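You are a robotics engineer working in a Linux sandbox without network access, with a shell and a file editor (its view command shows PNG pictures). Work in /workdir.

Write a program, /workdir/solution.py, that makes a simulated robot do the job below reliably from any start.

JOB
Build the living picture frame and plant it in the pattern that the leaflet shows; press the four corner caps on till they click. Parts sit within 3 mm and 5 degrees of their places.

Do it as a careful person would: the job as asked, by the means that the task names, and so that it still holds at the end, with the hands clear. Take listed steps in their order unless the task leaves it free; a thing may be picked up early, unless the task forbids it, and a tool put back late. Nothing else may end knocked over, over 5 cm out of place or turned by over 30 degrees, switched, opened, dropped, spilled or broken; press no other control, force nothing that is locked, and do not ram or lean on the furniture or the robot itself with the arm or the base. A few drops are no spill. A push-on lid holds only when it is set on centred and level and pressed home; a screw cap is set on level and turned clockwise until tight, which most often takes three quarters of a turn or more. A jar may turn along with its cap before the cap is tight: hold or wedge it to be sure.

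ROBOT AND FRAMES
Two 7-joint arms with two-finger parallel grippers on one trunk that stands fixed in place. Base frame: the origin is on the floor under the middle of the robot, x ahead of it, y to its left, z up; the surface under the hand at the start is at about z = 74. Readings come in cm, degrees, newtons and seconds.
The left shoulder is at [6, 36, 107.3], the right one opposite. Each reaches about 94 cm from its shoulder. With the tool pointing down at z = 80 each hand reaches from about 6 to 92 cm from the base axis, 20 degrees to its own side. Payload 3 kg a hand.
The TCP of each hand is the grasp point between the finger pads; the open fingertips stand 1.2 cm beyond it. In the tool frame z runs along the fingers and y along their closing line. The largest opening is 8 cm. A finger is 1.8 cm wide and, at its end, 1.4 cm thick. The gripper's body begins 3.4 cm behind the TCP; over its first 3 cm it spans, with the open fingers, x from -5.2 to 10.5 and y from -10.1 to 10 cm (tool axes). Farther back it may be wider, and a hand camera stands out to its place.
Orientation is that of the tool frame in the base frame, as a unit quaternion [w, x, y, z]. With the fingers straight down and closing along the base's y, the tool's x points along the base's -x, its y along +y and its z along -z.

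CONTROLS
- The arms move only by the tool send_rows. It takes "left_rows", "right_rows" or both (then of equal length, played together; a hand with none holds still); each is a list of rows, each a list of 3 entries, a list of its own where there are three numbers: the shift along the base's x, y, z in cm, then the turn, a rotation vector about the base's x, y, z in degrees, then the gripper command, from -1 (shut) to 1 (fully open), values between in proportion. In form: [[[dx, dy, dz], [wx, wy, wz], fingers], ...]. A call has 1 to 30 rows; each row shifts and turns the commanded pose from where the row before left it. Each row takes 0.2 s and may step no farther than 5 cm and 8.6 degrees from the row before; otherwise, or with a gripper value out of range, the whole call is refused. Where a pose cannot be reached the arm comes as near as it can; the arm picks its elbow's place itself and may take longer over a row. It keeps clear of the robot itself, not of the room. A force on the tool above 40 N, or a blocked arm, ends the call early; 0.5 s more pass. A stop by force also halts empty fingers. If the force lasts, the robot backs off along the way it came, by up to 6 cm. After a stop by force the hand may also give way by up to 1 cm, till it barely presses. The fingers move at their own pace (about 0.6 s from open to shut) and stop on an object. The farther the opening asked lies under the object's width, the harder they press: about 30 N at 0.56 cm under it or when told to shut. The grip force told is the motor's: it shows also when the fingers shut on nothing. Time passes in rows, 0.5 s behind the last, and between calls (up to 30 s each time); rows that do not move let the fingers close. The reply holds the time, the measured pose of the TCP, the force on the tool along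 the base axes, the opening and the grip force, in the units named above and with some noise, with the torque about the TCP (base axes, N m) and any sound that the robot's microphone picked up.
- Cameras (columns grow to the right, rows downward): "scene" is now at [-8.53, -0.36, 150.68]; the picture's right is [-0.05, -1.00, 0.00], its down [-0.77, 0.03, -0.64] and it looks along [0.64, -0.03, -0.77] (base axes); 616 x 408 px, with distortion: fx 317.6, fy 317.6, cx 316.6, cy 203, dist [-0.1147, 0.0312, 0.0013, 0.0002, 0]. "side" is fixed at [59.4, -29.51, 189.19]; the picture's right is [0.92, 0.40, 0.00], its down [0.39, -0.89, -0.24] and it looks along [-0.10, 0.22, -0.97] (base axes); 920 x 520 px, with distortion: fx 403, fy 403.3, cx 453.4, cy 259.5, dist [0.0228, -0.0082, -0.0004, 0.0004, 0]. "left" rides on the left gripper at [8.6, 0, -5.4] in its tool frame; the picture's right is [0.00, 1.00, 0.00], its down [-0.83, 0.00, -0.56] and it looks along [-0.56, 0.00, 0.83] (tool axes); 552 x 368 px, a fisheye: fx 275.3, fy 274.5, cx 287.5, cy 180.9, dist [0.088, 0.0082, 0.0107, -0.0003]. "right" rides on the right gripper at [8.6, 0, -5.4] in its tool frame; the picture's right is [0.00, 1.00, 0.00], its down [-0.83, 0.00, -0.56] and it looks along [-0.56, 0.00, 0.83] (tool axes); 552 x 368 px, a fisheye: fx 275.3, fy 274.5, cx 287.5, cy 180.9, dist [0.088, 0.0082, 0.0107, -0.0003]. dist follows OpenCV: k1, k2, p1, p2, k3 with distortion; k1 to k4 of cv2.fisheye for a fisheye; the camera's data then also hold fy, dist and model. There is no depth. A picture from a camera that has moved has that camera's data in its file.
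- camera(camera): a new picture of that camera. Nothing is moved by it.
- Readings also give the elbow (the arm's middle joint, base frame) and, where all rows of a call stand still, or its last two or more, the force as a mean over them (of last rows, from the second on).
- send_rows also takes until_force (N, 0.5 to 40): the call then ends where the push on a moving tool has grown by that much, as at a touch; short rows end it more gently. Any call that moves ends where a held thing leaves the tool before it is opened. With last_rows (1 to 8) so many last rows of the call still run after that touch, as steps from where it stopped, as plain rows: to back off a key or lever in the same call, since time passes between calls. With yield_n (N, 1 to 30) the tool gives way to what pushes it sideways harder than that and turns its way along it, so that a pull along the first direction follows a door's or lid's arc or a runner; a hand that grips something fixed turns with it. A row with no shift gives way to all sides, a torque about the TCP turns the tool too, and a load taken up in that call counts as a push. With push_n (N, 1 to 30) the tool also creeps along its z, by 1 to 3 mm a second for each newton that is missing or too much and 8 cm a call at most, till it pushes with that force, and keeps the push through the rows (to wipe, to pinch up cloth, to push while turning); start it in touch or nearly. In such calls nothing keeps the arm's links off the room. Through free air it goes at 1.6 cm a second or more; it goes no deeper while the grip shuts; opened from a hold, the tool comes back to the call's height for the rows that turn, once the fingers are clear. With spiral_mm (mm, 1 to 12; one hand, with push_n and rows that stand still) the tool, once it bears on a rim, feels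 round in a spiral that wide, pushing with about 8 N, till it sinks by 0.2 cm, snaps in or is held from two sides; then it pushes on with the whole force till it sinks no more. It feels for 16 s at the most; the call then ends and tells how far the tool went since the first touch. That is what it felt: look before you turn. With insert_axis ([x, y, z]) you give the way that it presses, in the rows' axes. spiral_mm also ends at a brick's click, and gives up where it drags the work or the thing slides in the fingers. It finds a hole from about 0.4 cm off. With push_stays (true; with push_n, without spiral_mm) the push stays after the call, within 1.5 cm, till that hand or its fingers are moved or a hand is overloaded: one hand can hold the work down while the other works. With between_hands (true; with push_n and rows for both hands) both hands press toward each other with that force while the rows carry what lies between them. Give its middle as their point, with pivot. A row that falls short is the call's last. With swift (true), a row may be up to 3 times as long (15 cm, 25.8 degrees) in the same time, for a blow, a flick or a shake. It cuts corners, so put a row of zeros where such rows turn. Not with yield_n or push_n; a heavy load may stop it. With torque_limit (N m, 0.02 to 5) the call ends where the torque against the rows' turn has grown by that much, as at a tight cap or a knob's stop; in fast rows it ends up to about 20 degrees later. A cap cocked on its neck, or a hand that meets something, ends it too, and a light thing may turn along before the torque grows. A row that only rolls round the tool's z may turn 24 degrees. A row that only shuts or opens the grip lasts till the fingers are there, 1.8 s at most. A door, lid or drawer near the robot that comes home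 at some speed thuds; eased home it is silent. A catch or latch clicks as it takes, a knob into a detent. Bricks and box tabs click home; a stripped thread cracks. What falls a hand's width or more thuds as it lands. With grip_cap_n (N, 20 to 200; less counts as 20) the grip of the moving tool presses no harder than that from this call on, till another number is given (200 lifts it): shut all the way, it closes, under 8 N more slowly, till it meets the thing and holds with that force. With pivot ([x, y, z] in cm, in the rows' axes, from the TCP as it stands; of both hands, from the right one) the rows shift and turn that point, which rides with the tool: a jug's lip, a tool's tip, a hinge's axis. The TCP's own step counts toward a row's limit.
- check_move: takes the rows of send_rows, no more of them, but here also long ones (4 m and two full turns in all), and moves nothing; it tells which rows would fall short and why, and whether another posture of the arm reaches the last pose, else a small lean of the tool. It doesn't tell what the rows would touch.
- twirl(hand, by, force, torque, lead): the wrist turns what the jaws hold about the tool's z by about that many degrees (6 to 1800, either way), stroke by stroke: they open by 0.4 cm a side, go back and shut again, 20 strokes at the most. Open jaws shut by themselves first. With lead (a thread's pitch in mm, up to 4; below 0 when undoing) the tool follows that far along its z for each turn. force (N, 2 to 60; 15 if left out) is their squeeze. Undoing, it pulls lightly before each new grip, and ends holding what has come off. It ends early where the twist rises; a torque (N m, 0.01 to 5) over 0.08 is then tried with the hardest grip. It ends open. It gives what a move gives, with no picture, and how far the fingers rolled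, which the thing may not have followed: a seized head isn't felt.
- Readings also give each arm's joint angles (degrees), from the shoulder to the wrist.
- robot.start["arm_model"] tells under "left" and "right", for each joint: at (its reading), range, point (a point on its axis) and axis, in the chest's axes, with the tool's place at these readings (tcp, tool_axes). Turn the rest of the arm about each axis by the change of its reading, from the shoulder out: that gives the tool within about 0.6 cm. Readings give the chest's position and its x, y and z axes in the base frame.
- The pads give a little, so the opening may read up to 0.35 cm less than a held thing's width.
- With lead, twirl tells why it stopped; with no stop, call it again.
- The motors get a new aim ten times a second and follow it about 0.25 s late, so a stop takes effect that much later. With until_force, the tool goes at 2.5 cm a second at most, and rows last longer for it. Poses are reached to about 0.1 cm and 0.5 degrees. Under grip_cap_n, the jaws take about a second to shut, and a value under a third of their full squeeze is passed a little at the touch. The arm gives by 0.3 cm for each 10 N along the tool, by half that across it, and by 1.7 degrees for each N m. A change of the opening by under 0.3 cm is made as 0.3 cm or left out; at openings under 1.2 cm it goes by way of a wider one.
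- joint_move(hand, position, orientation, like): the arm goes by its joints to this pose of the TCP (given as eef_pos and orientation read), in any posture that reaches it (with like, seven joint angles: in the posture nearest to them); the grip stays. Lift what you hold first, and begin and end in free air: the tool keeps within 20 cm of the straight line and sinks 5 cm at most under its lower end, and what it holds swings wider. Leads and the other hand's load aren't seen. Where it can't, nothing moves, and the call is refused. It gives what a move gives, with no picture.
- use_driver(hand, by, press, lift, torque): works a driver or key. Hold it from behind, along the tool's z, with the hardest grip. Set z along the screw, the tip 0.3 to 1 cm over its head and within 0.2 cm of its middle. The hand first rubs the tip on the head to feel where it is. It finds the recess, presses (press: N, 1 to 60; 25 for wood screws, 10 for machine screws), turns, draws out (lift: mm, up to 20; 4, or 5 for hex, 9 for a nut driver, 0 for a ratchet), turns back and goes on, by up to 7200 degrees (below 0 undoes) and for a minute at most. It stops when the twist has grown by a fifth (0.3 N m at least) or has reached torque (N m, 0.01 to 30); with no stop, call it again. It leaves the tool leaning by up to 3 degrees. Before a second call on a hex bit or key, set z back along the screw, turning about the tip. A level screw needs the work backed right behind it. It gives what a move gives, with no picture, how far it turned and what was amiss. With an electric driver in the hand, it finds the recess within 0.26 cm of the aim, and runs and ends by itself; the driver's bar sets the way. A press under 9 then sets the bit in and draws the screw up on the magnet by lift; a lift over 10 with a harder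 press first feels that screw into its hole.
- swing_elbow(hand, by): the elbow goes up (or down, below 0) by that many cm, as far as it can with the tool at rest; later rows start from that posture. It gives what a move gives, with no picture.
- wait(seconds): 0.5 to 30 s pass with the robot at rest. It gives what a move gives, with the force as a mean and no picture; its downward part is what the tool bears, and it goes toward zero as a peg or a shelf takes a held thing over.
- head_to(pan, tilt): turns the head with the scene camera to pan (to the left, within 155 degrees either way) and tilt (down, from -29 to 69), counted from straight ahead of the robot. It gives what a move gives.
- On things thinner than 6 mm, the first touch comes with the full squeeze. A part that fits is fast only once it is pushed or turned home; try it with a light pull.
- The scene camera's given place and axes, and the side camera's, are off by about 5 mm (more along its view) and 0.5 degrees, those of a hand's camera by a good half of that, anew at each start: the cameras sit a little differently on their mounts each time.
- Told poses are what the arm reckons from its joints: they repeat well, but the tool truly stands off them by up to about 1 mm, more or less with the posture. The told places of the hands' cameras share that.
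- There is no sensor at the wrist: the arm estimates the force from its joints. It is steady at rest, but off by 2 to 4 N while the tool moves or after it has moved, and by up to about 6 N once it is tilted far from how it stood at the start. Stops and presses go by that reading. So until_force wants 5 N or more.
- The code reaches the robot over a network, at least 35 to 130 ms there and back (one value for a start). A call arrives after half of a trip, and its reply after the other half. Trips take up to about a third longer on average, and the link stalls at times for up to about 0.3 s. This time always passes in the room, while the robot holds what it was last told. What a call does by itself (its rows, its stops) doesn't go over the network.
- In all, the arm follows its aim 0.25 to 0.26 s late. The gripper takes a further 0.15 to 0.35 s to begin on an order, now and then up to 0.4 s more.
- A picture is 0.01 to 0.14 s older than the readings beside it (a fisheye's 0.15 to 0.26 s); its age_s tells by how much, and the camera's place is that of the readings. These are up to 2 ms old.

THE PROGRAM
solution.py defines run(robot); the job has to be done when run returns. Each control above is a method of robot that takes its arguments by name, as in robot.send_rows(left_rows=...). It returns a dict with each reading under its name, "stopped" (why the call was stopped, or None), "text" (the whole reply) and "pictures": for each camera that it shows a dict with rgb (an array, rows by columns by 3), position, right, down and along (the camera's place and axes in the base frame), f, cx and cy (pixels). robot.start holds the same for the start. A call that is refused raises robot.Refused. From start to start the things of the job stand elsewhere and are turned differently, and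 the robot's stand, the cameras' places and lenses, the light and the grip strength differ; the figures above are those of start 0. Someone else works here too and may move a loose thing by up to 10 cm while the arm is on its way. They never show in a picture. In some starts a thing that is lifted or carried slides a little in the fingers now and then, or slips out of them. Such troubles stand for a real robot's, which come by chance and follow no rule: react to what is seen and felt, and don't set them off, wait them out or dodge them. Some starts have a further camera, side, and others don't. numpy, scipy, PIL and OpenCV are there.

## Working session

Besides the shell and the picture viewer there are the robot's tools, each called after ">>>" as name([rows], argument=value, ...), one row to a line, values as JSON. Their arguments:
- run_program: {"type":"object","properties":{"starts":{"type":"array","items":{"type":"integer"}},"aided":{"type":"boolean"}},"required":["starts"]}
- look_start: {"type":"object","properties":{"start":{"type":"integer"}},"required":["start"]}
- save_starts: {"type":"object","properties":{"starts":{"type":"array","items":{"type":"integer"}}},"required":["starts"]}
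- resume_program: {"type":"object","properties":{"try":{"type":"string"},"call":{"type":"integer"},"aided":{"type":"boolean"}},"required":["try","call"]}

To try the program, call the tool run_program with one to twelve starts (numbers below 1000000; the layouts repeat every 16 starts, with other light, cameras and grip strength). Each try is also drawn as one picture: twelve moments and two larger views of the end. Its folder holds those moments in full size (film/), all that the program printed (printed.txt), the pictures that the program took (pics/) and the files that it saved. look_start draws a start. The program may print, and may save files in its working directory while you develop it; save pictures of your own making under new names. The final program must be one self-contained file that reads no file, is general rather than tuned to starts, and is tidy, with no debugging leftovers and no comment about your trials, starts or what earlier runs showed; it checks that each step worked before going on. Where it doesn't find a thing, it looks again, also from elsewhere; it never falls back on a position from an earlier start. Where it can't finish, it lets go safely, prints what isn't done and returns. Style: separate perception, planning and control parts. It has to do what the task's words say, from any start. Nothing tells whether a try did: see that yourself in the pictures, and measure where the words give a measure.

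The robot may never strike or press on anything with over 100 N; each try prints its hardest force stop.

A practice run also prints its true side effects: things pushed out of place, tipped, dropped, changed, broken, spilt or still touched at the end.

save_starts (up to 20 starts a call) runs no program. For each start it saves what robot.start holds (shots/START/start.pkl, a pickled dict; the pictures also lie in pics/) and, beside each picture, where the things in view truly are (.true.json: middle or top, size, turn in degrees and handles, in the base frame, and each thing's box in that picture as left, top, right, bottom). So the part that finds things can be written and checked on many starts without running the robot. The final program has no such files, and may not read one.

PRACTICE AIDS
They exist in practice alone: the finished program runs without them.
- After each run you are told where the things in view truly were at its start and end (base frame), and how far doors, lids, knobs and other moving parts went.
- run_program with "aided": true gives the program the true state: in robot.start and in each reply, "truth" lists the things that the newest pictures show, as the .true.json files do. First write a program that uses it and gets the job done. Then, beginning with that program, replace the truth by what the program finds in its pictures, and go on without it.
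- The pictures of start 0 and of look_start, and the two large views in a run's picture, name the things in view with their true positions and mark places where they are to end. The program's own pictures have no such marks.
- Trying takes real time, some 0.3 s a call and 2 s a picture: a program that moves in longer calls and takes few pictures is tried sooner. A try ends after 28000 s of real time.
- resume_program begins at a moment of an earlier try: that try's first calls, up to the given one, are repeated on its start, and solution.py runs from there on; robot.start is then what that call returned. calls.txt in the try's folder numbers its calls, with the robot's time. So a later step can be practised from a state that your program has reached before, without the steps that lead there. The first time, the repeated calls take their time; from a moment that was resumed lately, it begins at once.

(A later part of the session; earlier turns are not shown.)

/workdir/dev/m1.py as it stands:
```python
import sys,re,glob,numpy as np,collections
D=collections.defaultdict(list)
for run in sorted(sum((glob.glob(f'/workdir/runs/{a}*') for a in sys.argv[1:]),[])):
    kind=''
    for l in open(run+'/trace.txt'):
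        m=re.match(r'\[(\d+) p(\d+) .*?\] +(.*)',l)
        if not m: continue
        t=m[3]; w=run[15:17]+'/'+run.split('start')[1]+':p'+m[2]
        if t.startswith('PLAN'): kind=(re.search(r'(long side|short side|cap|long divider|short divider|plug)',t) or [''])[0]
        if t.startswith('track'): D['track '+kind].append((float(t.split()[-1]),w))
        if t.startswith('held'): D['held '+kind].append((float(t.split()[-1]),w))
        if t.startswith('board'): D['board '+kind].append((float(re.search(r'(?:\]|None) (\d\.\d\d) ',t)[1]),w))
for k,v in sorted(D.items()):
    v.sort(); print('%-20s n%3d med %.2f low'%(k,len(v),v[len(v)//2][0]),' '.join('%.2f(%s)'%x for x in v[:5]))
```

>>> run_program(starts=[51,53,54,57,58,61,62,63], aided=true)

```text
start 51: the program ran to its end; ended at 968 s after 641 calls; force stops 0; side effects: none; picture: runs/028_start51/film.png
truly, at the start (base frame, cm): long frame side middle [53.7, -17.2, 76.9], turned 6.0 degrees; short frame side middle [64.4, -32.0, 76.9], turned 171.0 degrees; long frame side middle [55.0, -24.5, 76.9], turned 0.0 degrees; short frame side middle [76.5, -47.4, 75.0], turned -178.0 degrees; long divider middle [41.5, 0.5, 76.8], turned -90.0 degrees; short divider middle [44.5, -31.0, 76.6], turned 0.0 degrees; short divider middle [44.5, -35.5, 76.6], turned 0.0 degrees; short divider middle [44.5, -40.0, 76.6], turned 0.0 degrees; purple echeveria plug middle [68.6, 43.0, 77.8], turned 173.0 degrees; blue echeveria plug middle [48.9, 42.6, 77.8], turned -99.0 degrees; golden sedum plug middle [62.1, 30.7, 77.9], turned 57.0 degrees; houseleek plug middle [39.5, 41.8, 77.8], turned 44.0 degrees; houseleek plug middle [72.8, 30.7, 77.8], turned 152.0 degrees; golden sedum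 plug middle [46.5, 31.2, 77.9], turned -90.0 degrees; blue echeveria plug middle [65.9, 19.2, 77.8], turned -156.0 degrees; purple echeveria plug middle [58.7, 47.8, 77.4], turned -109.0 degrees
truly, at the end (base frame, cm): long frame side middle [50.7, 0.5, 78.1], turned 90.0 degrees; short frame side middle [57.0, 12.8, 78.1], turned -180.0 degrees; long frame side middle [63.6, 0.5, 78.1], turned 90.0 degrees; short frame side middle [57.2, -11.7, 78.1], turned 0.0 degrees; long divider middle [57.1, 0.5, 77.6], turned -90.0 degrees; short divider middle [57.2, -5.3, 77.8], turned 0.0 degrees; short divider middle [57.2, 0.5, 77.8], turned 0.0 degrees; short divider middle [57.1, 6.3, 77.8], turned 0.0 degrees; purple echeveria plug middle [60.0, 9.2, 79.0], turned -180.0 degrees; blue echeveria plug middle [60.0, 3.5, 79.0], turned -180.0 degrees; golden sedum plug middle [54.3, 3.4, 79.1], turned 1.0 degrees; houseleek plug middle [54.2, 9.1, 79.0], turned 0.0 degrees; houseleek plug middle [60.1, -8.1, 79.0], turned 91.0 degrees; golden sedum plug middle [60.1, -2.4, 79.1], turned -179.0 degrees; blue echeveria plug middle [54.3, -2.4, 79.0], turned 91.0 degrees; purple echeveria plug middle [54.3, -8.2, 79.0], turned 90.0 degrees
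The frame is built and planted.

start 53: the program ran to its end; ended at 968 s after 610 calls; force stops 0; side effects: none; picture: runs/028_start53/film.png
truly, at the start (base frame, cm): long frame side middle [60.0, -14.0, 76.9], turned 0.0 degrees; short frame side middle [66.5, -25.0, 76.9], turned 0.0 degrees; long frame side middle [60.0, -19.5, 76.9], turned 0.0 degrees; short frame side middle [66.5, -30.2, 76.9], turned 0.0 degrees; long divider middle [46.5, 5.5, 76.8], turned -90.0 degrees; short divider middle [49.5, -26.0, 76.6], turned 0.0 degrees; short divider middle [49.5, -30.5, 76.6], turned 0.0 degrees; short divider middle [49.5, -35.0, 76.6], turned 0.0 degrees; purple echeveria plug middle [68.8, 26.7, 77.8], turned -98.0 degrees; blue echeveria plug middle [45.4, 51.9, 77.5], turned 142.0 degrees; golden sedum plug middle [57.1, 52.6, 77.5], turned -57.0 degrees; houseleek plug middle [61.7, 29.1, 77.8], turned 3.0 degrees; houseleek plug middle [79.5, 35.7, 77.8], turned 67.0 degrees; golden sedum plug middle [67.1, 43.7, 77.9], turned 17.0 degrees; blue echeveria plug middle [69.8, 52.2, 77.5], turned -110.0 degrees; purple echeveria plug middle [64.2, 36.2, 77.8], turned -3.0 degrees
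truly, at the end (base frame, cm): long frame side middle [55.7, 5.4, 78.1], turned 90.0 degrees; short frame side middle [62.1, 17.7, 78.1], turned 0.0 degrees; long frame side middle [68.6, 5.4, 78.1], turned 90.0 degrees; short frame side middle [62.1, -6.8, 78.1], turned 0.0 degrees; long divider middle [62.1, 5.5, 77.6], turned -90.0 degrees; short divider middle [62.1, -0.3, 77.8], turned 0.0 degrees; short divider middle [62.1, 5.5, 77.8], turned 0.0 degrees; short divider middle [62.1, 11.3, 77.8], turned 0.0 degrees; purple echeveria plug middle [59.3, -3.3, 79.0], turned -90.0 degrees; blue echeveria plug middle [65.0, 8.4, 79.0], turned 0.0 degrees; golden sedum plug middle [59.3, 8.4, 79.1], turned -180.0 degrees; houseleek plug middle [65.0, -3.2, 79.0], turned -90.0 degrees; houseleek plug middle [59.4, 14.2, 79.0], turned 90.0 degrees; golden sedum plug middle [65.0, 2.6, 79.1], turned -90.0 degrees; blue echeveria plug middle [59.3, 2.5, 79.0], turned 90.0 degrees; purple echeveria plug middle [65.1, 14.1, 79.0], turned 90.0 degrees
The frame is built and planted.

start 54: the program ran to its end; ended at 956 s after 627 calls; force stops 0; side effects: none; picture: runs/028_start54/film.png
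truly, at the start (base frame, cm): long frame side middle [65.0, -14.0, 76.9], turned 0.0 degrees; short frame side middle [71.5, -25.0, 76.9], turned 0.0 degrees; long frame side middle [65.0, -19.5, 76.9], turned 0.0 degrees; short frame side middle [85.8, -25.4, 76.9], turned 103.0 degrees; long divider middle [51.5, 5.5, 76.8], turned -90.0 degrees; short divider middle [54.5, -26.0, 76.6], turned 0.0 degrees; short divider middle [54.5, -30.5, 76.6], turned 0.0 degrees; short divider middle [54.5, -35.0, 76.6], turned 0.0 degrees; purple echeveria plug middle [74.3, 23.5, 77.8], turned -117.0 degrees; blue echeveria plug middle [50.7, 49.4, 77.8], turned -30.0 degrees; golden sedum plug middle [73.0, 33.9, 77.9], turned -126.0 degrees; houseleek plug middle [56.5, 27.4, 77.8], turned -90.0 degrees; houseleek plug middle [63.7, 47.2, 77.8], turned -172.0 degrees; golden sedum plug middle [83.1, 44.3, 77.9], turned -18.0 degrees; blue echeveria plug middle [84.3, 31.7, 77.8], turned 42.0 degrees; purple echeveria plug middle [72.5, 44.7, 77.8], turned 93.0 degrees
truly, at the end (base frame, cm): long frame side middle [60.8, 5.5, 78.1], turned 90.0 degrees; short frame side middle [67.1, 17.8, 78.1], turned 0.0 degrees; long frame side middle [73.7, 5.6, 78.1], turned 90.0 degrees; short frame side middle [67.3, -6.7, 78.1], turned 0.0 degrees; long divider middle [67.2, 5.6, 77.6], turned -90.0 degrees; short divider middle [67.2, -0.2, 77.8], turned 0.0 degrees; short divider middle [67.2, 11.3, 77.8], turned 0.0 degrees; short divider middle [67.2, 5.6, 77.8], turned 1.0 degrees; purple echeveria plug middle [64.4, -3.1, 79.0], turned 90.0 degrees; blue echeveria plug middle [70.1, 8.4, 79.0], turned -180.0 degrees; golden sedum plug middle [70.2, 2.6, 79.1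], turned -180.0 degrees; houseleek plug middle [64.3, 14.2, 79.0], turned -90.0 degrees; houseleek plug middle [70.1, -3.1, 79.0], turned 90.0 degrees; golden sedum plug middle [64.4, 8.5, 79.1], turned 1.0 degrees; blue echeveria plug middle [64.3, 2.5, 79.0], turned 1.0 degrees; purple echeveria plug middle [70.1, 14.3, 79.0], turned 90.0 degrees
The frame is built and planted.

start 57: the program ran to its end; ended at 1059 s after 685 calls; force stops 0; side effects: none; picture: runs/028_start57/film.png
truly, at the start (base frame, cm): long frame side middle [70.0, -19.0, 76.9], turned 0.0 degrees; short frame side middle [76.5, -30.0, 76.9], turned 0.0 degrees; long frame side middle [70.0, -24.5, 76.9], turned 0.0 degrees; short frame side middle [81.6, -45.2, 76.8], turned -120.0 degrees; long divider middle [56.5, 0.5, 76.8], turned -90.0 degrees; short divider middle [59.5, -31.0, 76.6], turned 0.0 degrees; short divider middle [59.5, -35.5, 76.6], turned 0.0 degrees; short divider middle [59.5, -40.0, 76.6], turned 0.0 degrees; purple echeveria plug middle [76.1, 21.4, 77.8], turned -153.0 degrees; blue echeveria plug middle [61.8, 44.2, 77.8], turned -93.0 degrees; golden sedum plug middle [83.3, 32.5, 77.9], turned -89.0 degrees; houseleek plug middle [61.5, 22.4, 77.8], turned -90.0 degrees; houseleek plug middle [53.6, 41.7, 77.8], turned -4.0 degrees; golden sedum plug middle [73.2, 37.8, 77.9], turned -37.0 degrees; blue echeveria plug middle [90.1, 40.5, 77.8], turned -153.0 degrees; purple echeveria plug middle [73.8, 47.7, 77.3], turned 83.0 degrees
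truly, at the end (base frame, cm): long frame side middle [65.0, 0.6, 78.1], turned 89.0 degrees; short frame side middle [71.6, 12.8, 78.1], turned -1.0 degrees; long frame side middle [77.9, 0.5, 78.1], turned 89.0 degrees; short frame side middle [71.3, -11.7, 78.1], turned 179.0 degrees; long divider middle [71.5, 0.6, 77.6], turned -91.0 degrees; short divider middle [71.6, 6.3, 77.8], turned 0.0 degrees; short divider middle [71.5, 0.6, 77.8], turned 0.0 degrees; short divider middle [71.4, -5.2, 77.8], turned -1.0 degrees; purple echeveria plug middle [74.4, 9.2, 79.0], turned -91.0 degrees; blue echeveria plug middle [74.4, 3.4, 79.0], turned 179.0 degrees; golden sedum plug middle [74.3, -2.4, 79.1], turned 179.0 degrees; houseleek plug middle [74.4, -8.1, 79.0], turned 1.0 degrees; houseleek plug middle [68.8, 9.3, 79.0], turned 0.0 degrees; golden sedum plug middle [68.6, 3.4, 79.1], turned -91.0 degrees; blue echeveria plug middle [68.8, -2.5, 79.0], turned -179.0 degrees; purple echeveria plug middle [68.5, -8.2, 79.0], turned -91.0 degrees
The frame is built and planted.

start 58: the program ran to its end; ended at 934 s after 616 calls; force stops 0; side effects: none; picture: runs/028_start58/film.png
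truly, at the start (base frame, cm): long frame side middle [50.0, -29.0, 76.9], turned 0.0 degrees; short frame side middle [56.5, -40.0, 76.9], turned 0.0 degrees; long frame side middle [50.0, -34.5, 76.9], turned 0.0 degrees; short frame side middle [67.9, -45.7, 76.9], turned -96.0 degrees; long divider middle [36.5, -9.5, 76.8], turned -90.0 degrees; short divider middle [39.5, -41.0, 76.6], turned 0.0 degrees; short divider middle [39.5, -45.5, 76.6], turned 0.0 degrees; short divider middle [39.5, -50.0, 76.6], turned 0.0 degrees; purple echeveria plug middle [34.2, 31.8, 77.8], turned 128.0 degrees; blue echeveria plug middle [41.5, 30.0, 77.8], turned -90.0 degrees; golden sedum plug middle [57.0, 19.8, 77.9], turned 85.0 degrees; houseleek plug middle [57.6, 12.2, 77.8], turned -162.0 degrees; houseleek plug middle [69.6, 30.9, 77.8], turned -97.0 degrees; golden sedum plug middle [52.7, 29.0, 77.9], turned -2.0 degrees; blue echeveria plug middle [70.5, 20.3, 77.8], turned 60.0 degrees; purple echeveria plug middle [63.4, 35.0, 77.8], turned -93.0 degrees
truly, at the end (base frame, cm): long frame side middle [45.7, -9.5, 78.1], turned 90.0 degrees; short frame side middle [52.2, 2.7, 78.1], turned 0.0 degrees; long frame side middle [58.5, -9.6, 78.1], turned 90.0 degrees; short frame side middle [52.0, -21.8, 78.1], turned 180.0 degrees; long divider middle [52.1, -9.5, 77.6], turned -90.0 degrees; short divider middle [52.1, -15.4, 77.8], turned 0.0 degrees; short divider middle [52.2, -3.7, 77.8], turned 0.0 degrees; short divider middle [52.1, -9.5, 77.8], turned -1.0 degrees; purple echeveria plug middle [49.2, -18.2, 79.0], turned 180.0 degrees; blue echeveria plug middle [49.2, -12.3, 79.0], turned 179.0 degrees; golden sedum plug middle [49.2, -6.6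, 79.1], turned -1.0 degrees; houseleek plug middle [49.3, -0.8, 79.0], turned -90.0 degrees; houseleek plug middle [54.9, -18.3, 79.0], turned 179.0 degrees; golden sedum plug middle [54.9, -12.6, 79.1], turned -90.0 degrees; blue echeveria plug middle [55.1, -6.6, 79.0], turned 0.0 degrees; purple echeveria plug middle [55.1, -0.8, 79.0], turned -90.0 degrees
The frame is built and planted.

start 61: the program ran to its end; ended at 925 s after 618 calls; force stops 0; side effects: none; picture: runs/028_start61/film.png
truly, at the start (base frame, cm): long frame side middle [50.0, -19.0, 76.9], turned 0.0 degrees; short frame side middle [56.5, -30.0, 76.9], turned 0.0 degrees; long frame side middle [50.0, -24.5, 76.9], turned 0.0 degrees; short frame side middle [67.9, -36.0, 76.9], turned 0.0 degrees; long divider middle [36.5, 0.5, 76.8], turned -90.0 degrees; short divider middle [39.5, -31.0, 76.6], turned 0.0 degrees; short divider middle [39.5, -35.5, 76.6], turned 0.0 degrees; short divider middle [39.5, -40.0, 76.6], turned 0.0 degrees; purple echeveria plug middle [51.7, 47.7, 77.3], turned -85.0 degrees; blue echeveria plug middle [34.9, 43.4, 77.8], turned 23.0 degrees; golden sedum plug middle [72.9, 26.9, 77.9], turned -171.0 degrees; houseleek plug middle [41.5, 22.4, 77.8], turned -90.0 degrees; houseleek plug middle [69.4, 35.1, 77.8], turned 122.0 degrees; golden sedum plug middle [44.2, 41.8, 77.9], turned 166.0 degrees; blue echeveria plug middle [64.4, 43.9, 77.8], turned 1.0 degrees; purple echeveria plug middle [53.4, 23.8, 77.8], turned -60.0 degrees
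truly, at the end (base frame, cm): long frame side middle [45.5, 0.7, 78.1], turned 90.0 degrees; short frame side middle [52.0, -11.5, 78.1], turned 0.0 degrees; long frame side middle [58.4, 0.7, 78.1], turned 90.0 degrees; short frame side middle [51.9, 13.0, 78.1], turned 0.0 degrees; long divider middle [51.9, 0.8, 77.6], turned -90.0 degrees; short divider middle [51.9, 0.8, 77.8], turned 0.0 degrees; short divider middle [51.9, 6.6, 77.8], turned 0.0 degrees; short divider middle [51.9, -5.0, 77.8], turned 0.0 degrees; purple echeveria plug middle [49.1, -7.9, 79.0], turned 90.0 degrees; blue echeveria plug middle [49.0, -2.2, 79.0], turned -90.0 degrees; golden sedum plug middle [49.1, 3.7, 79.1], turned -180.0 degrees; houseleek plug middle [49.0, 9.4, 79.0], turned -90.0 degrees; houseleek plug middle [54.8, -8.0, 79.0], turned 0.0 degrees; golden sedum plug middle [54.8, -2.1, 79.1], turned 90.0 degrees; blue echeveria plug middle [54.8, 3.7, 79.0], turned -90.0 degrees; purple echeveria plug middle [54.8, 9.5, 79.0], turned 0.0 degrees
The frame is built and planted.

start 62: the program ran to its end; ended at 1121 s after 703 calls; force stops 0; side effects: none; picture: runs/028_start62/film.png
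truly, at the start (base frame, cm): long frame side middle [65.0, -19.0, 76.9], turned 0.0 degrees; short frame side middle [65.5, -47.8, 75.0], turned -171.0 degrees; long frame side middle [65.0, -24.5, 76.9], turned 0.0 degrees; short frame side middle [68.2, -34.5, 76.9], turned -90.0 degrees; long divider middle [51.5, 0.5, 76.8], turned -90.0 degrees; short divider middle [54.5, -31.0, 76.6], turned 0.0 degrees; short divider middle [54.5, -35.5, 76.6], turned 0.0 degrees; short divider middle [54.5, -40.0, 76.6], turned 0.0 degrees; purple echeveria plug middle [67.6, 27.5, 77.8], turned 139.0 degrees; blue echeveria plug middle [75.8, 29.7, 77.8], turned -154.0 degrees; golden sedum plug middle [73.9, 19.4, 77.9], turned 120.0 degrees; houseleek plug middle [73.5, 40.5, 77.8], turned 166.0 degrees; houseleek plug middle [85.0, 27.1, 77.8], turned 126.0 degrees; golden sedum plug middle [49.9, 47.0, 77.6], turned -117.0 degrees; blue echeveria plug middle [83.6, 35.3, 77.8], turned 28.0 degrees; purple echeveria plug middle [80.9, 46.5, 77.6], turned 137.0 degrees
truly, at the end (base frame, cm): long frame side middle [60.6, 0.5, 78.1], turned 90.0 degrees; short frame side middle [67.0, -11.7, 78.1], turned 180.0 degrees; long frame side middle [73.5, 0.4, 78.1], turned 90.0 degrees; short frame side middle [67.2, 12.8, 78.1], turned 180.0 degrees; long divider middle [67.1, 0.6, 77.6], turned -90.0 degrees; short divider middle [67.1, 6.3, 77.8], turned 0.0 degrees; short divider middle [67.1, 0.5, 77.8], turned 0.0 degrees; short divider middle [67.1, -5.2, 77.8], turned 0.0 degrees; purple echeveria plug middle [70.0, 9.2, 79.0], turned -180.0 degrees; blue echeveria plug middle [69.9, 3.4, 79.0], turned 89.0 degrees; golden sedum plug middle [69.9, -2.4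, 79.1], turned 90.0 degrees; houseleek plug middle [69.8, -8.2, 79.0], turned 90.0 degrees; houseleek plug middle [64.3, 9.1, 79.0], turned 180.0 degrees; golden sedum plug middle [64.4, 3.4, 79.1], turned 179.0 degrees; blue echeveria plug middle [64.2, -2.3, 79.0], turned -90.0 degrees; purple echeveria plug middle [64.1, -8.1, 79.0], turned 89.0 degrees
The frame is built and planted.

start 63: the program ran to its end; ended at 957 s after 613 calls; force stops 0; side effects: none; picture: runs/028_start63/film.png
truly, at the start (base frame, cm): long frame side middle [70.0, -29.0, 76.9], turned 0.0 degrees; short frame side middle [88.7, -40.5, 76.9], turned 8.0 degrees; long frame side middle [70.0, -34.5, 76.9], turned 0.0 degrees; short frame side middle [88.3, -54.1, 76.9], turned -94.0 degrees; long divider middle [56.5, -9.5, 76.8], turned -90.0 degrees; short divider middle [59.5, -41.0, 76.6], turned 0.0 degrees; short divider middle [59.5, -45.5, 76.6], turned 0.0 degrees; short divider middle [59.5, -50.0, 76.6], turned 0.0 degrees; purple echeveria plug middle [87.0, 34.6, 77.8], turned -47.0 degrees; blue echeveria plug middle [53.3, 36.8, 77.5], turned 106.0 degrees; golden sedum plug middle [84.4, 20.8, 77.9], turned 0.0 degrees; houseleek plug middle [61.5, 12.4, 77.8], turned -90.0 degrees; houseleek plug middle [70.5, 34.0, 77.8], turned -136.0 degrees; golden sedum plug middle [81.5, 13.0, 77.9], turned 159.0 degrees; blue echeveria plug middle [72.8, 25.6, 77.8], turned 106.0 degrees; purple echeveria plug middle [83.1, 27.5, 77.8], turned 5.0 degrees
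truly, at the end (base frame, cm): long frame side middle [65.7, -9.5, 78.1], turned 90.0 degrees; short frame side middle [72.2, 2.7, 78.1], turned 0.0 degrees; long frame side middle [78.6, -9.6, 78.1], turned 90.0 degrees; short frame side middle [72.0, -21.8, 78.1], turned 0.0 degrees; long divider middle [72.1, -9.5, 77.6], turned -90.0 degrees; short divider middle [72.1, -9.5, 77.8], turned 0.0 degrees; short divider middle [72.2, -3.8, 77.8], turned 0.0 degrees; short divider middle [72.1, -15.4, 77.8], turned 0.0 degrees; purple echeveria plug middle [69.2, -18.2, 79.0], turned -90.0 degrees; blue echeveria plug middle [69.4, -12.5, 79.0], turned 90.0 degrees; golden sedum plug middle [69.3, -6.7, 79.1], turned -90.0 degrees; houseleek plug middle [74.9, -18.2, 79.0], turned 0.0 degrees; houseleek plug middle [69.2, -0.9, 79.0], turned -90.0 degrees; golden sedum plug middle [75.1, -12.4, 79.1], turned -179.0 degrees; blue echeveria plug middle [75.0, -6.7, 79.0], turned 0.0 degrees; purple echeveria plug middle [75.0, -0.9, 79.0], turned 90.0 degrees
The frame is built and planted.
```

```bash
cd /workdir; python3 dev/judge.py 028; python3 dev/anom.py 028; python3 dev/m1.py 028 | cut -c1-130; cp -r src dev/src_1200
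```

```text
028_start51 968s long frame 0.10 0.0 0 0|short frame 0.08 0.0 0 0|long div 0.05 0.0 0 0|short div 0.07 0.0 0 0|plug 0.11 0.1 1 0
028_start53 968s long frame 0.10 0.0 0 0|short frame 0.06 0.0 0 0|long div 0.05 0.0 0 0|short div 0.05 0.0 0 0|plug 0.19 0.1 0 0
028_start54 956s long frame 0.08 0.0 0 0|short frame 0.06 0.0 0 0|long div 0.05 0.0 0 0|short div 0.07 0.0 1 1|plug 0.14 0.1 1 0
028_start57 1059s long frame 0.08 0.0 0 0|short frame 0.06 0.0 0 0|long div 0.05 0.0 0 3|short div 0.08 0.0 1 2|plug 0.33 0.1 2 0
028_start58 934s long frame 0.01 0.0 0 0|short frame 0.06 0.0 0 0|long div 0.05 0.0 0 0|short div 0.07 0.0 1 0|plug 0.16 0.1 1 0
028_start61 925s long frame 0.10 0.0 0 0|short frame 0.07 0.0 0 0|long div 0.05 0.0 0 0|short div 0.06 0.0 0 0|plug 0.10 0.1 0 0
028_start62 1121s long frame 0.11 0.0 0 0|short frame 0.08 0.0 0 0|long div 0.07 0.0 0 1|short div 0.09 0.0 0 0|plug 0.21 0.1 1 0
028_start63 956s long frame 0.07 0.0 0 0|short frame 0.06 0.0 0 0|long div 0.06 0.0 0 0|short div 0.06 0.0 0 0|plug 0.21 0.1 1 0
64 plugs mean [ 0.02 -0.01] sd [0.08 0.06] largest [0.14 0.16 0.16 0.16 0.19 0.21 0.21 0.33]
028_start51 | 205/p39 unwind
028_start53 | 
028_start54 | 96/p24 board [-0.04, 0.22, -0.02]; 136/p30 spiral; 285/p48 M: cap lies otherwise than planned for.
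028_start57 | 317/p53 PLAN 6.5s None; 394/p66 spiral; 400/p67 board [-0.63, 0.01, -0.89]
028_start58 | 
028_start61 | 277/p47 spiral; 294/p49 board [-0.18, 0.32, 0.29]
028_start62 | 197/p39 unwind
028_start63 | 171/p36 examine False
board                n  1 med 0.94 low 0.94(28/57:p61)
board cap            n 32 med 0.90 low 0.74(28/53:p43) 0.75(28/57:p43) 0.75(28/63:p44) 0.77(28/58:p43) 0.78(28/61:p43)
board long divider   n 16 med 0.94 low 0.86(28/58:p52) 0.88(28/54:p53) 0.89(28/51:p54) 0.89(28/51:p55) 0.90(28/58:p53)
board long side      n 32 med 0.92 low 0.77(28/54:p31) 0.78(28/54:p29) 0.80(28/53:p26) 0.82(28/54:p26) 0.83(28/57:p26)
board plug           n128 med 0.89 low 0.77(28/54:p68) 0.79(28/54:p69) 0.79(28/54:p71) 0.81(28/54:p77) 0.82(28/54:p74)
board short divider  n 48 med 0.88 low 0.80(28/57:p70) 0.82(28/57:p78) 0.83(28/57:p75) 0.83(28/57:p79) 0.84(28/57:p74)
board short side     n 32 med 0.93 low 0.82(28/58:p39) 0.85(28/63:p40) 0.86(28/63:p34) 0.87(28/53:p39) 0.88(28/57:p34)
held cap             n 35 med 0.91 low 0.83(28/57:p43) 0.84(28/57:p45) 0.87(28/51:p49) 0.87(28/62:p45) 0.88(28/53:p43)
held long divider    n 16 med 0.83 low 0.78(28/58:p52) 0.78(28/62:p65) 0.81(28/57:p65) 0.81(28/61:p51) 0.82(28/51:p53)
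held long side       n 48 med 0.88 low 0.73(28/54:p23) 0.78(28/54:p25) 0.79(28/54:p24) 0.80(28/57:p23) 0.80(28/57:p24)
held plug            n 64 med 0.82 low 0.65(28/58:p79) 0.66(28/58:p67) 0.68(28/61:p82) 0.68(28/63:p77) 0.69(28/51:p69)
held short divider   n 48 med 0.92 low 0.72(28/57:p78) 0.73(28/58:p56) 0.83(28/58:p55) 0.84(28/54:p65) 0.84(28/58:p60)
held short side      n 50 med 0.93 low 0.74(28/62:p40) 0.81(28/54:p33) 0.83(28/63:p39) 0.85(28/62:p41) 0.86(28/63:p40)
track cap            n 36 med 0.96 low 0.78(28/58:p48) 0.80(28/54:p42) 0.89(28/61:p48) 0.92(28/57:p62) 0.92(28/63:p49)
track long divider   n  8 med 0.96 low 0.94(28/51:p52) 0.94(28/53:p50) 0.94(28/54:p51) 0.95(28/61:p50) 0.96(28/62:p64)
track long side      n 16 med 0.98 low 0.94(28/63:p27) 0.96(28/51:p22) 0.96(28/58:p22) 0.96(28/58:p27) 0.96(28/63:p22)
track plug           n 64 med 0.88 low 0.79(28/54:p85) 0.79(28/57:p80) 0.81(28/53:p72) 0.81(28/61:p75) 0.82(28/54:p79)
track short divider  n 24 med 0.96 low 0.94(28/61:p54) 0.94(28/63:p55) 0.94(28/63:p59) 0.95(28/53:p58) 0.95(28/53:p62)
track short side     n 18 med 0.99 low 0.88(28/51:p39) 0.90(28/62:p39) 0.96(28/54:p37) 0.96(28/63:p32) 0.97(28/63:p38)
```

View /workdir/runs/028_start57/film.png

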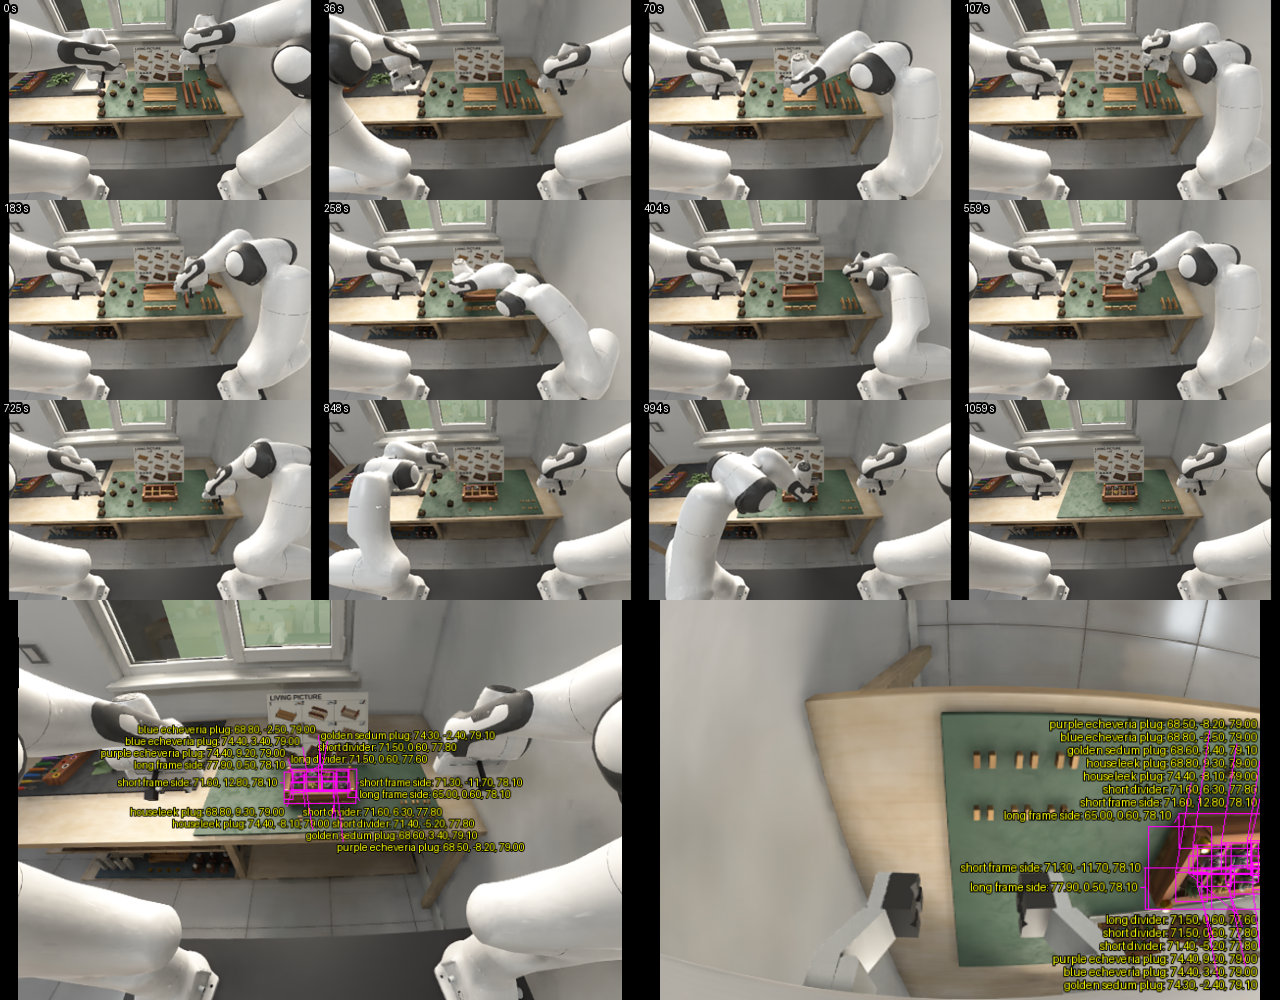

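```bash
cd /workdir; ls; ls src dev | head -120; wc -l src/*.py; ls runs | tail -20
```

```text
dev
pics
runs
shots
solution.py
src
start0
dev:
anom.py
b1.py
b2.py
ba2.pkl
ba_cam.pkl
ba_tool.pkl
blk.py
build.py
c1.py
c2.py
c3.py
c4.py
cal.pkl
chk1.py
chk2.py
chk3.py
chk4.py
chk5.py
chk6.py
cmd.py
cmd2.py
colours.pkl
e1.py
ed.py
elb.py
env.py
ex1.py
ex2.py
ex3.py
ex4.py
ex5.py
ex6.py
ex7.py
exlib.py
fk.py
h1.py
h2.py
h3.py
h4.py
h5.py
judge.py
k1.py
k2.py
k3.py
k4.py
k5.py
l1.pkl
l1.py
l2.py
lg.py
lint.py
m1.py
m2.py
meas.py
mont.py
p1.py
p2.py
p3.py
p4.py
p5.py
p6.py
p7.py
plugerr.py
plughist.py
pv.py
r1.py
r2.py
r3.py
r4.py
r5.py
r6.py
replay.py
slides.py
src_1030
src_1200
sv.py
t1.py
t10.py
t11.py
t12.py
t13.py
t14.py
t15.py
t2.py
t3.py
t4.py
t5.py
t6.py
t7.py
t8.py
t9.py
tr.sh
trace.py

src:
10_geometry.py
20_kit.py
30_views.py
35_fit.py
40_bench.py
45_find.py
50_scene.py
60_plan.py
70_control.py
75_skills.py
80_job.py
   176 src/10_geometry.py
   191 src/20_kit.py
   150 src/30_views.py
   158 src/35_fit.py
   150 src/40_bench.py
   191 src/45_find.py
   261 src/50_scene.py
   441 src/60_plan.py
   167 src/70_control.py
   299 src/75_skills.py
   212 src/80_job.py
  2396 total
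023_start32
023_start33
023_start34
023_start36
023_start41
023_start44
027_start103
027_start107
027_start152
027_start155
027_start41
027_start44
028_start51
028_start53
028_start54
028_start57
028_start58
028_start61
028_start62
028_start63
```

```bash
cd /workdir; cat src/70_control.py
```

```text
# ======================================================================
# Control: one arm
# ======================================================================

STRIDE, SWIVEL = 3.2, 7.5   # the longest shift and turn of a row in free air
TOUCH, FIRM = 8.0, 25.0     # newtons
PRESS_STEP = 0.22
GENTLE_GRIP, FULL_GRIP = 20, 200
USUAL_POSTURE = [10, -5, 0, 135, 0, 55, 10]


class Mishap(Exception):
    """A step did not go as planned. It names the place that is worth a new look, and a part that got lost."""

    def __init__(self, message, place=None, lost=None):
        super().__init__(message)
        self.place, self.lost = place, lost


class Stranger(Mishap):
    """Something that is not on the list of parts lies where the hand is to go."""


def steps_between(poses):
    return np.c_[np.diff(poses[:, :3, 3], axis=0), rotation_vector(poses[1:] @ inverse(poses[:-1]))]


def pace_out(path, stride):
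    """The shifts and turns of rows that follow the path, with a soft start and a soft end."""
    steps = steps_between(path)
    effort = np.maximum(np.linalg.norm(steps[:, :3], axis=1) / stride, np.linalg.norm(steps[:, 3:], axis=1) / SWIVEL)
    spent = np.r_[0, np.cumsum(effort + 1e-9)]
    for count in itertools.count(1):
        speeds = np.minimum(0.4 * np.minimum(np.arange(count) + 1, np.arange(count, 0, -1)), 1)
        if speeds.sum() >= spent[-1]:
            break
    marks = np.interp(np.r_[0, np.cumsum(speeds)] * spent[-1] / speeds.sum(), spent, np.arange(len(path)))
    index = np.minimum(marks.astype(int), len(steps) - 1)
    rest = small_motion(steps[index] * (marks - index)[:, None])
    return steps_between(make_pose(rest[:, :3, :3] @ path[index, :3, :3], path[index, :3, 3] + rest[:, :3, 3]))


def part_way(start, end, share):
    step = inverse(start) @ end
    return start @ small_motion(share * np.r_[step[:3, 3], rotation_vector(step)])


def between_pads(kind, pose):
    """Where closing fingers leave a part that had this pose in the tool's frame: centred and square to them."""
    poses = pose @ kind.twins
    axes = np.concatenate([poses[:, :3, :3], -poses[:, :3, :3]]).transpose(0, 2, 1).reshape(-1, 3)
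    pose = turned_in_place(pose, swing(axes[axes[:, 1].argmax()], Y))
    return shift(0, -pose[1, 3], 0) @ pose


class Arm:
    """An arm with its gripper and its camera, and the part that it holds."""

    def __init__(self, robot, name):
        self.robot, self.name = robot, name
        self.reach = Reach(np.add(robot.start["arm_model"][name]["point"][1], robot.start["chest position"]))
        self.eye = Eye()
        self.bias = np.zeros(3)          # where this arm reckons the board to be, less where the scene has it
        self.load, self.grasp, self.held_width = None, np.eye(4), 0.0
        self.heard = ""
        self.read(robot.start)
        self.opening = self.width

    @property
    def body(self):
        """The hand and its load, in the tool's frame."""
        load = self.load.kind.solid.moved(inverse(self.grasp)) if self.load else Boxes()
        return hand_boxes(max(self.width, self.opening)) + load

    def rise_over(self, goal):
        """How far the held part stands over this pose."""
        return (self.load.pose - goal)[2, 3]

    def read(self, reply):
        attitude = Rotation.from_quat(np.roll(reply[f"{self.name}_orientation"], -1)).as_matrix()
        self.pose = make_pose(attitude, reply[f"{self.name}_eef_pos"])
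        self.width, self.force = reply[f"{self.name}_grip_width"], np.array(reply[f"{self.name}_ft_force"])
        self.winding = abs(reply[f"{self.name}_joint angles"][2])
        self.stopped = reply.get("stopped") or ""
        self.heard += " ".join(line for line in reply.get("text", "").splitlines() if "heard" in line)
        if part := self.load:
            part.pose = self.pose @ inverse(self.grasp)
            if self.width < self.held_width - 0.5 or "left the tool" in self.stopped:
                self.load = None
                raise Mishap(f"the {part.kind.name} slipped out of the fingers", part.place, part)

    def send(self, steps, **options):
        grip = float(np.clip(self.opening / 4 - 1, -1, 1))
        rows = [[step[:3], step[3:], grip] for step in np.asarray(steps, float).tolist()]
        for first in range(0, len(rows), 30):
            self.read(self.robot.send_rows(**{f"{self.name}_rows": rows[first:first + 30]}, **options))
            if self.stopped:
                break

    def follow(self, path, stride=STRIDE):
        self.send(pace_out(path, stride))
        if not self.stopped and distance(self.pose, path[-1]) > 0.4:
            self.send(pace_out(np.array([self.pose, path[-1]]), stride))
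        if self.stopped or distance(self.pose, path[-1]) > 1.0:
            self.reach.setbacks.append(path[-1])
            raise Mishap(f"the {self.name} arm did not get through: {self.stopped or 'it fell short'}")

    def go(self, goal, stride=STRIDE):
        self.follow(np.array([self.pose, goal]), stride)

    def raise_elbow(self):
        with suppress(self.robot.Refused):
            self.read(self.robot.swing_elbow(hand=self.name, by=20))

    def unwind(self, goal):
        """Goes to the goal by the joints, into the arm's usual posture."""
        orientation = np.roll(Rotation.from_matrix(goal[:3, :3]).as_quat(), 1).tolist()
        with suppress(self.robot.Refused):
            self.read(self.robot.joint_move(hand=self.name, position=goal[:3, 3].tolist(), orientation=orientation,
                                            like=USUAL_POSTURE))

    def feel(self, goal, force=TOUCH, stride=0.3):
        """Moves towards the goal until something pushes back this hard; tells whether something did."""
        self.send(pace_out(np.array([self.pose, goal]), stride), until_force=force)
        return bool(self.stopped)

    def feel_for_way(self):
        """Bears down lightly and feels round in a small spiral until what the hand holds sinks in."""
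        self.send(np.zeros((4, 6)), push_n=10, spiral_mm=2.5, insert_axis=[0, 0, -1])

    def bear_down(self, force):
        """Presses down until something snaps home or this force is reached, and eases off again."""
        steps, self.stopped = 0, ""
        while "snap" not in self.heard and not self.stopped and steps < 12 and self.force[2] < force:
            self.send([(0, 0, -PRESS_STEP, 0, 0, 0)])
            steps += 1
        if steps > 1 and not self.stopped:
            self.send([(0, 0, (steps - 1) * PRESS_STEP, 0, 0, 0)])

    def settle(self):
        for _ in range(4):
            before = self.pose
            self.read(self.robot.wait(seconds=0.6))
            if distance(before, self.pose) < 0.05:
                break

    def look(self):
        self.settle()
        picture = self.robot.camera(camera=self.name)["pictures"][self.name]
        return View(picture, self.eye, self.pose[:3, 3], self.width)

    def set_opening(self, opening, **options):
        self.opening = opening
        self.send(np.zeros((1, 6)), **options)

    def take_hold(self, part, width):
        """Shuts the fingers on a part and checks its width."""
        self.set_opening(0.0, grip_cap_n=GENTLE_GRIP if part.kind is PLUG else FULL_GRIP)
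        self.settle()
        if not -0.4 < self.width - width < 0.3:
            raise Mishap(f"the fingers did not close on the {part.kind.name}", part.place, part)
        self.load, self.held_width = part, self.width
        self.grasp = inverse(between_pads(part.kind, inverse(self.pose) @ part.pose))

    def let_go(self, opening):
        self.load = None
        self.set_opening(opening)
```

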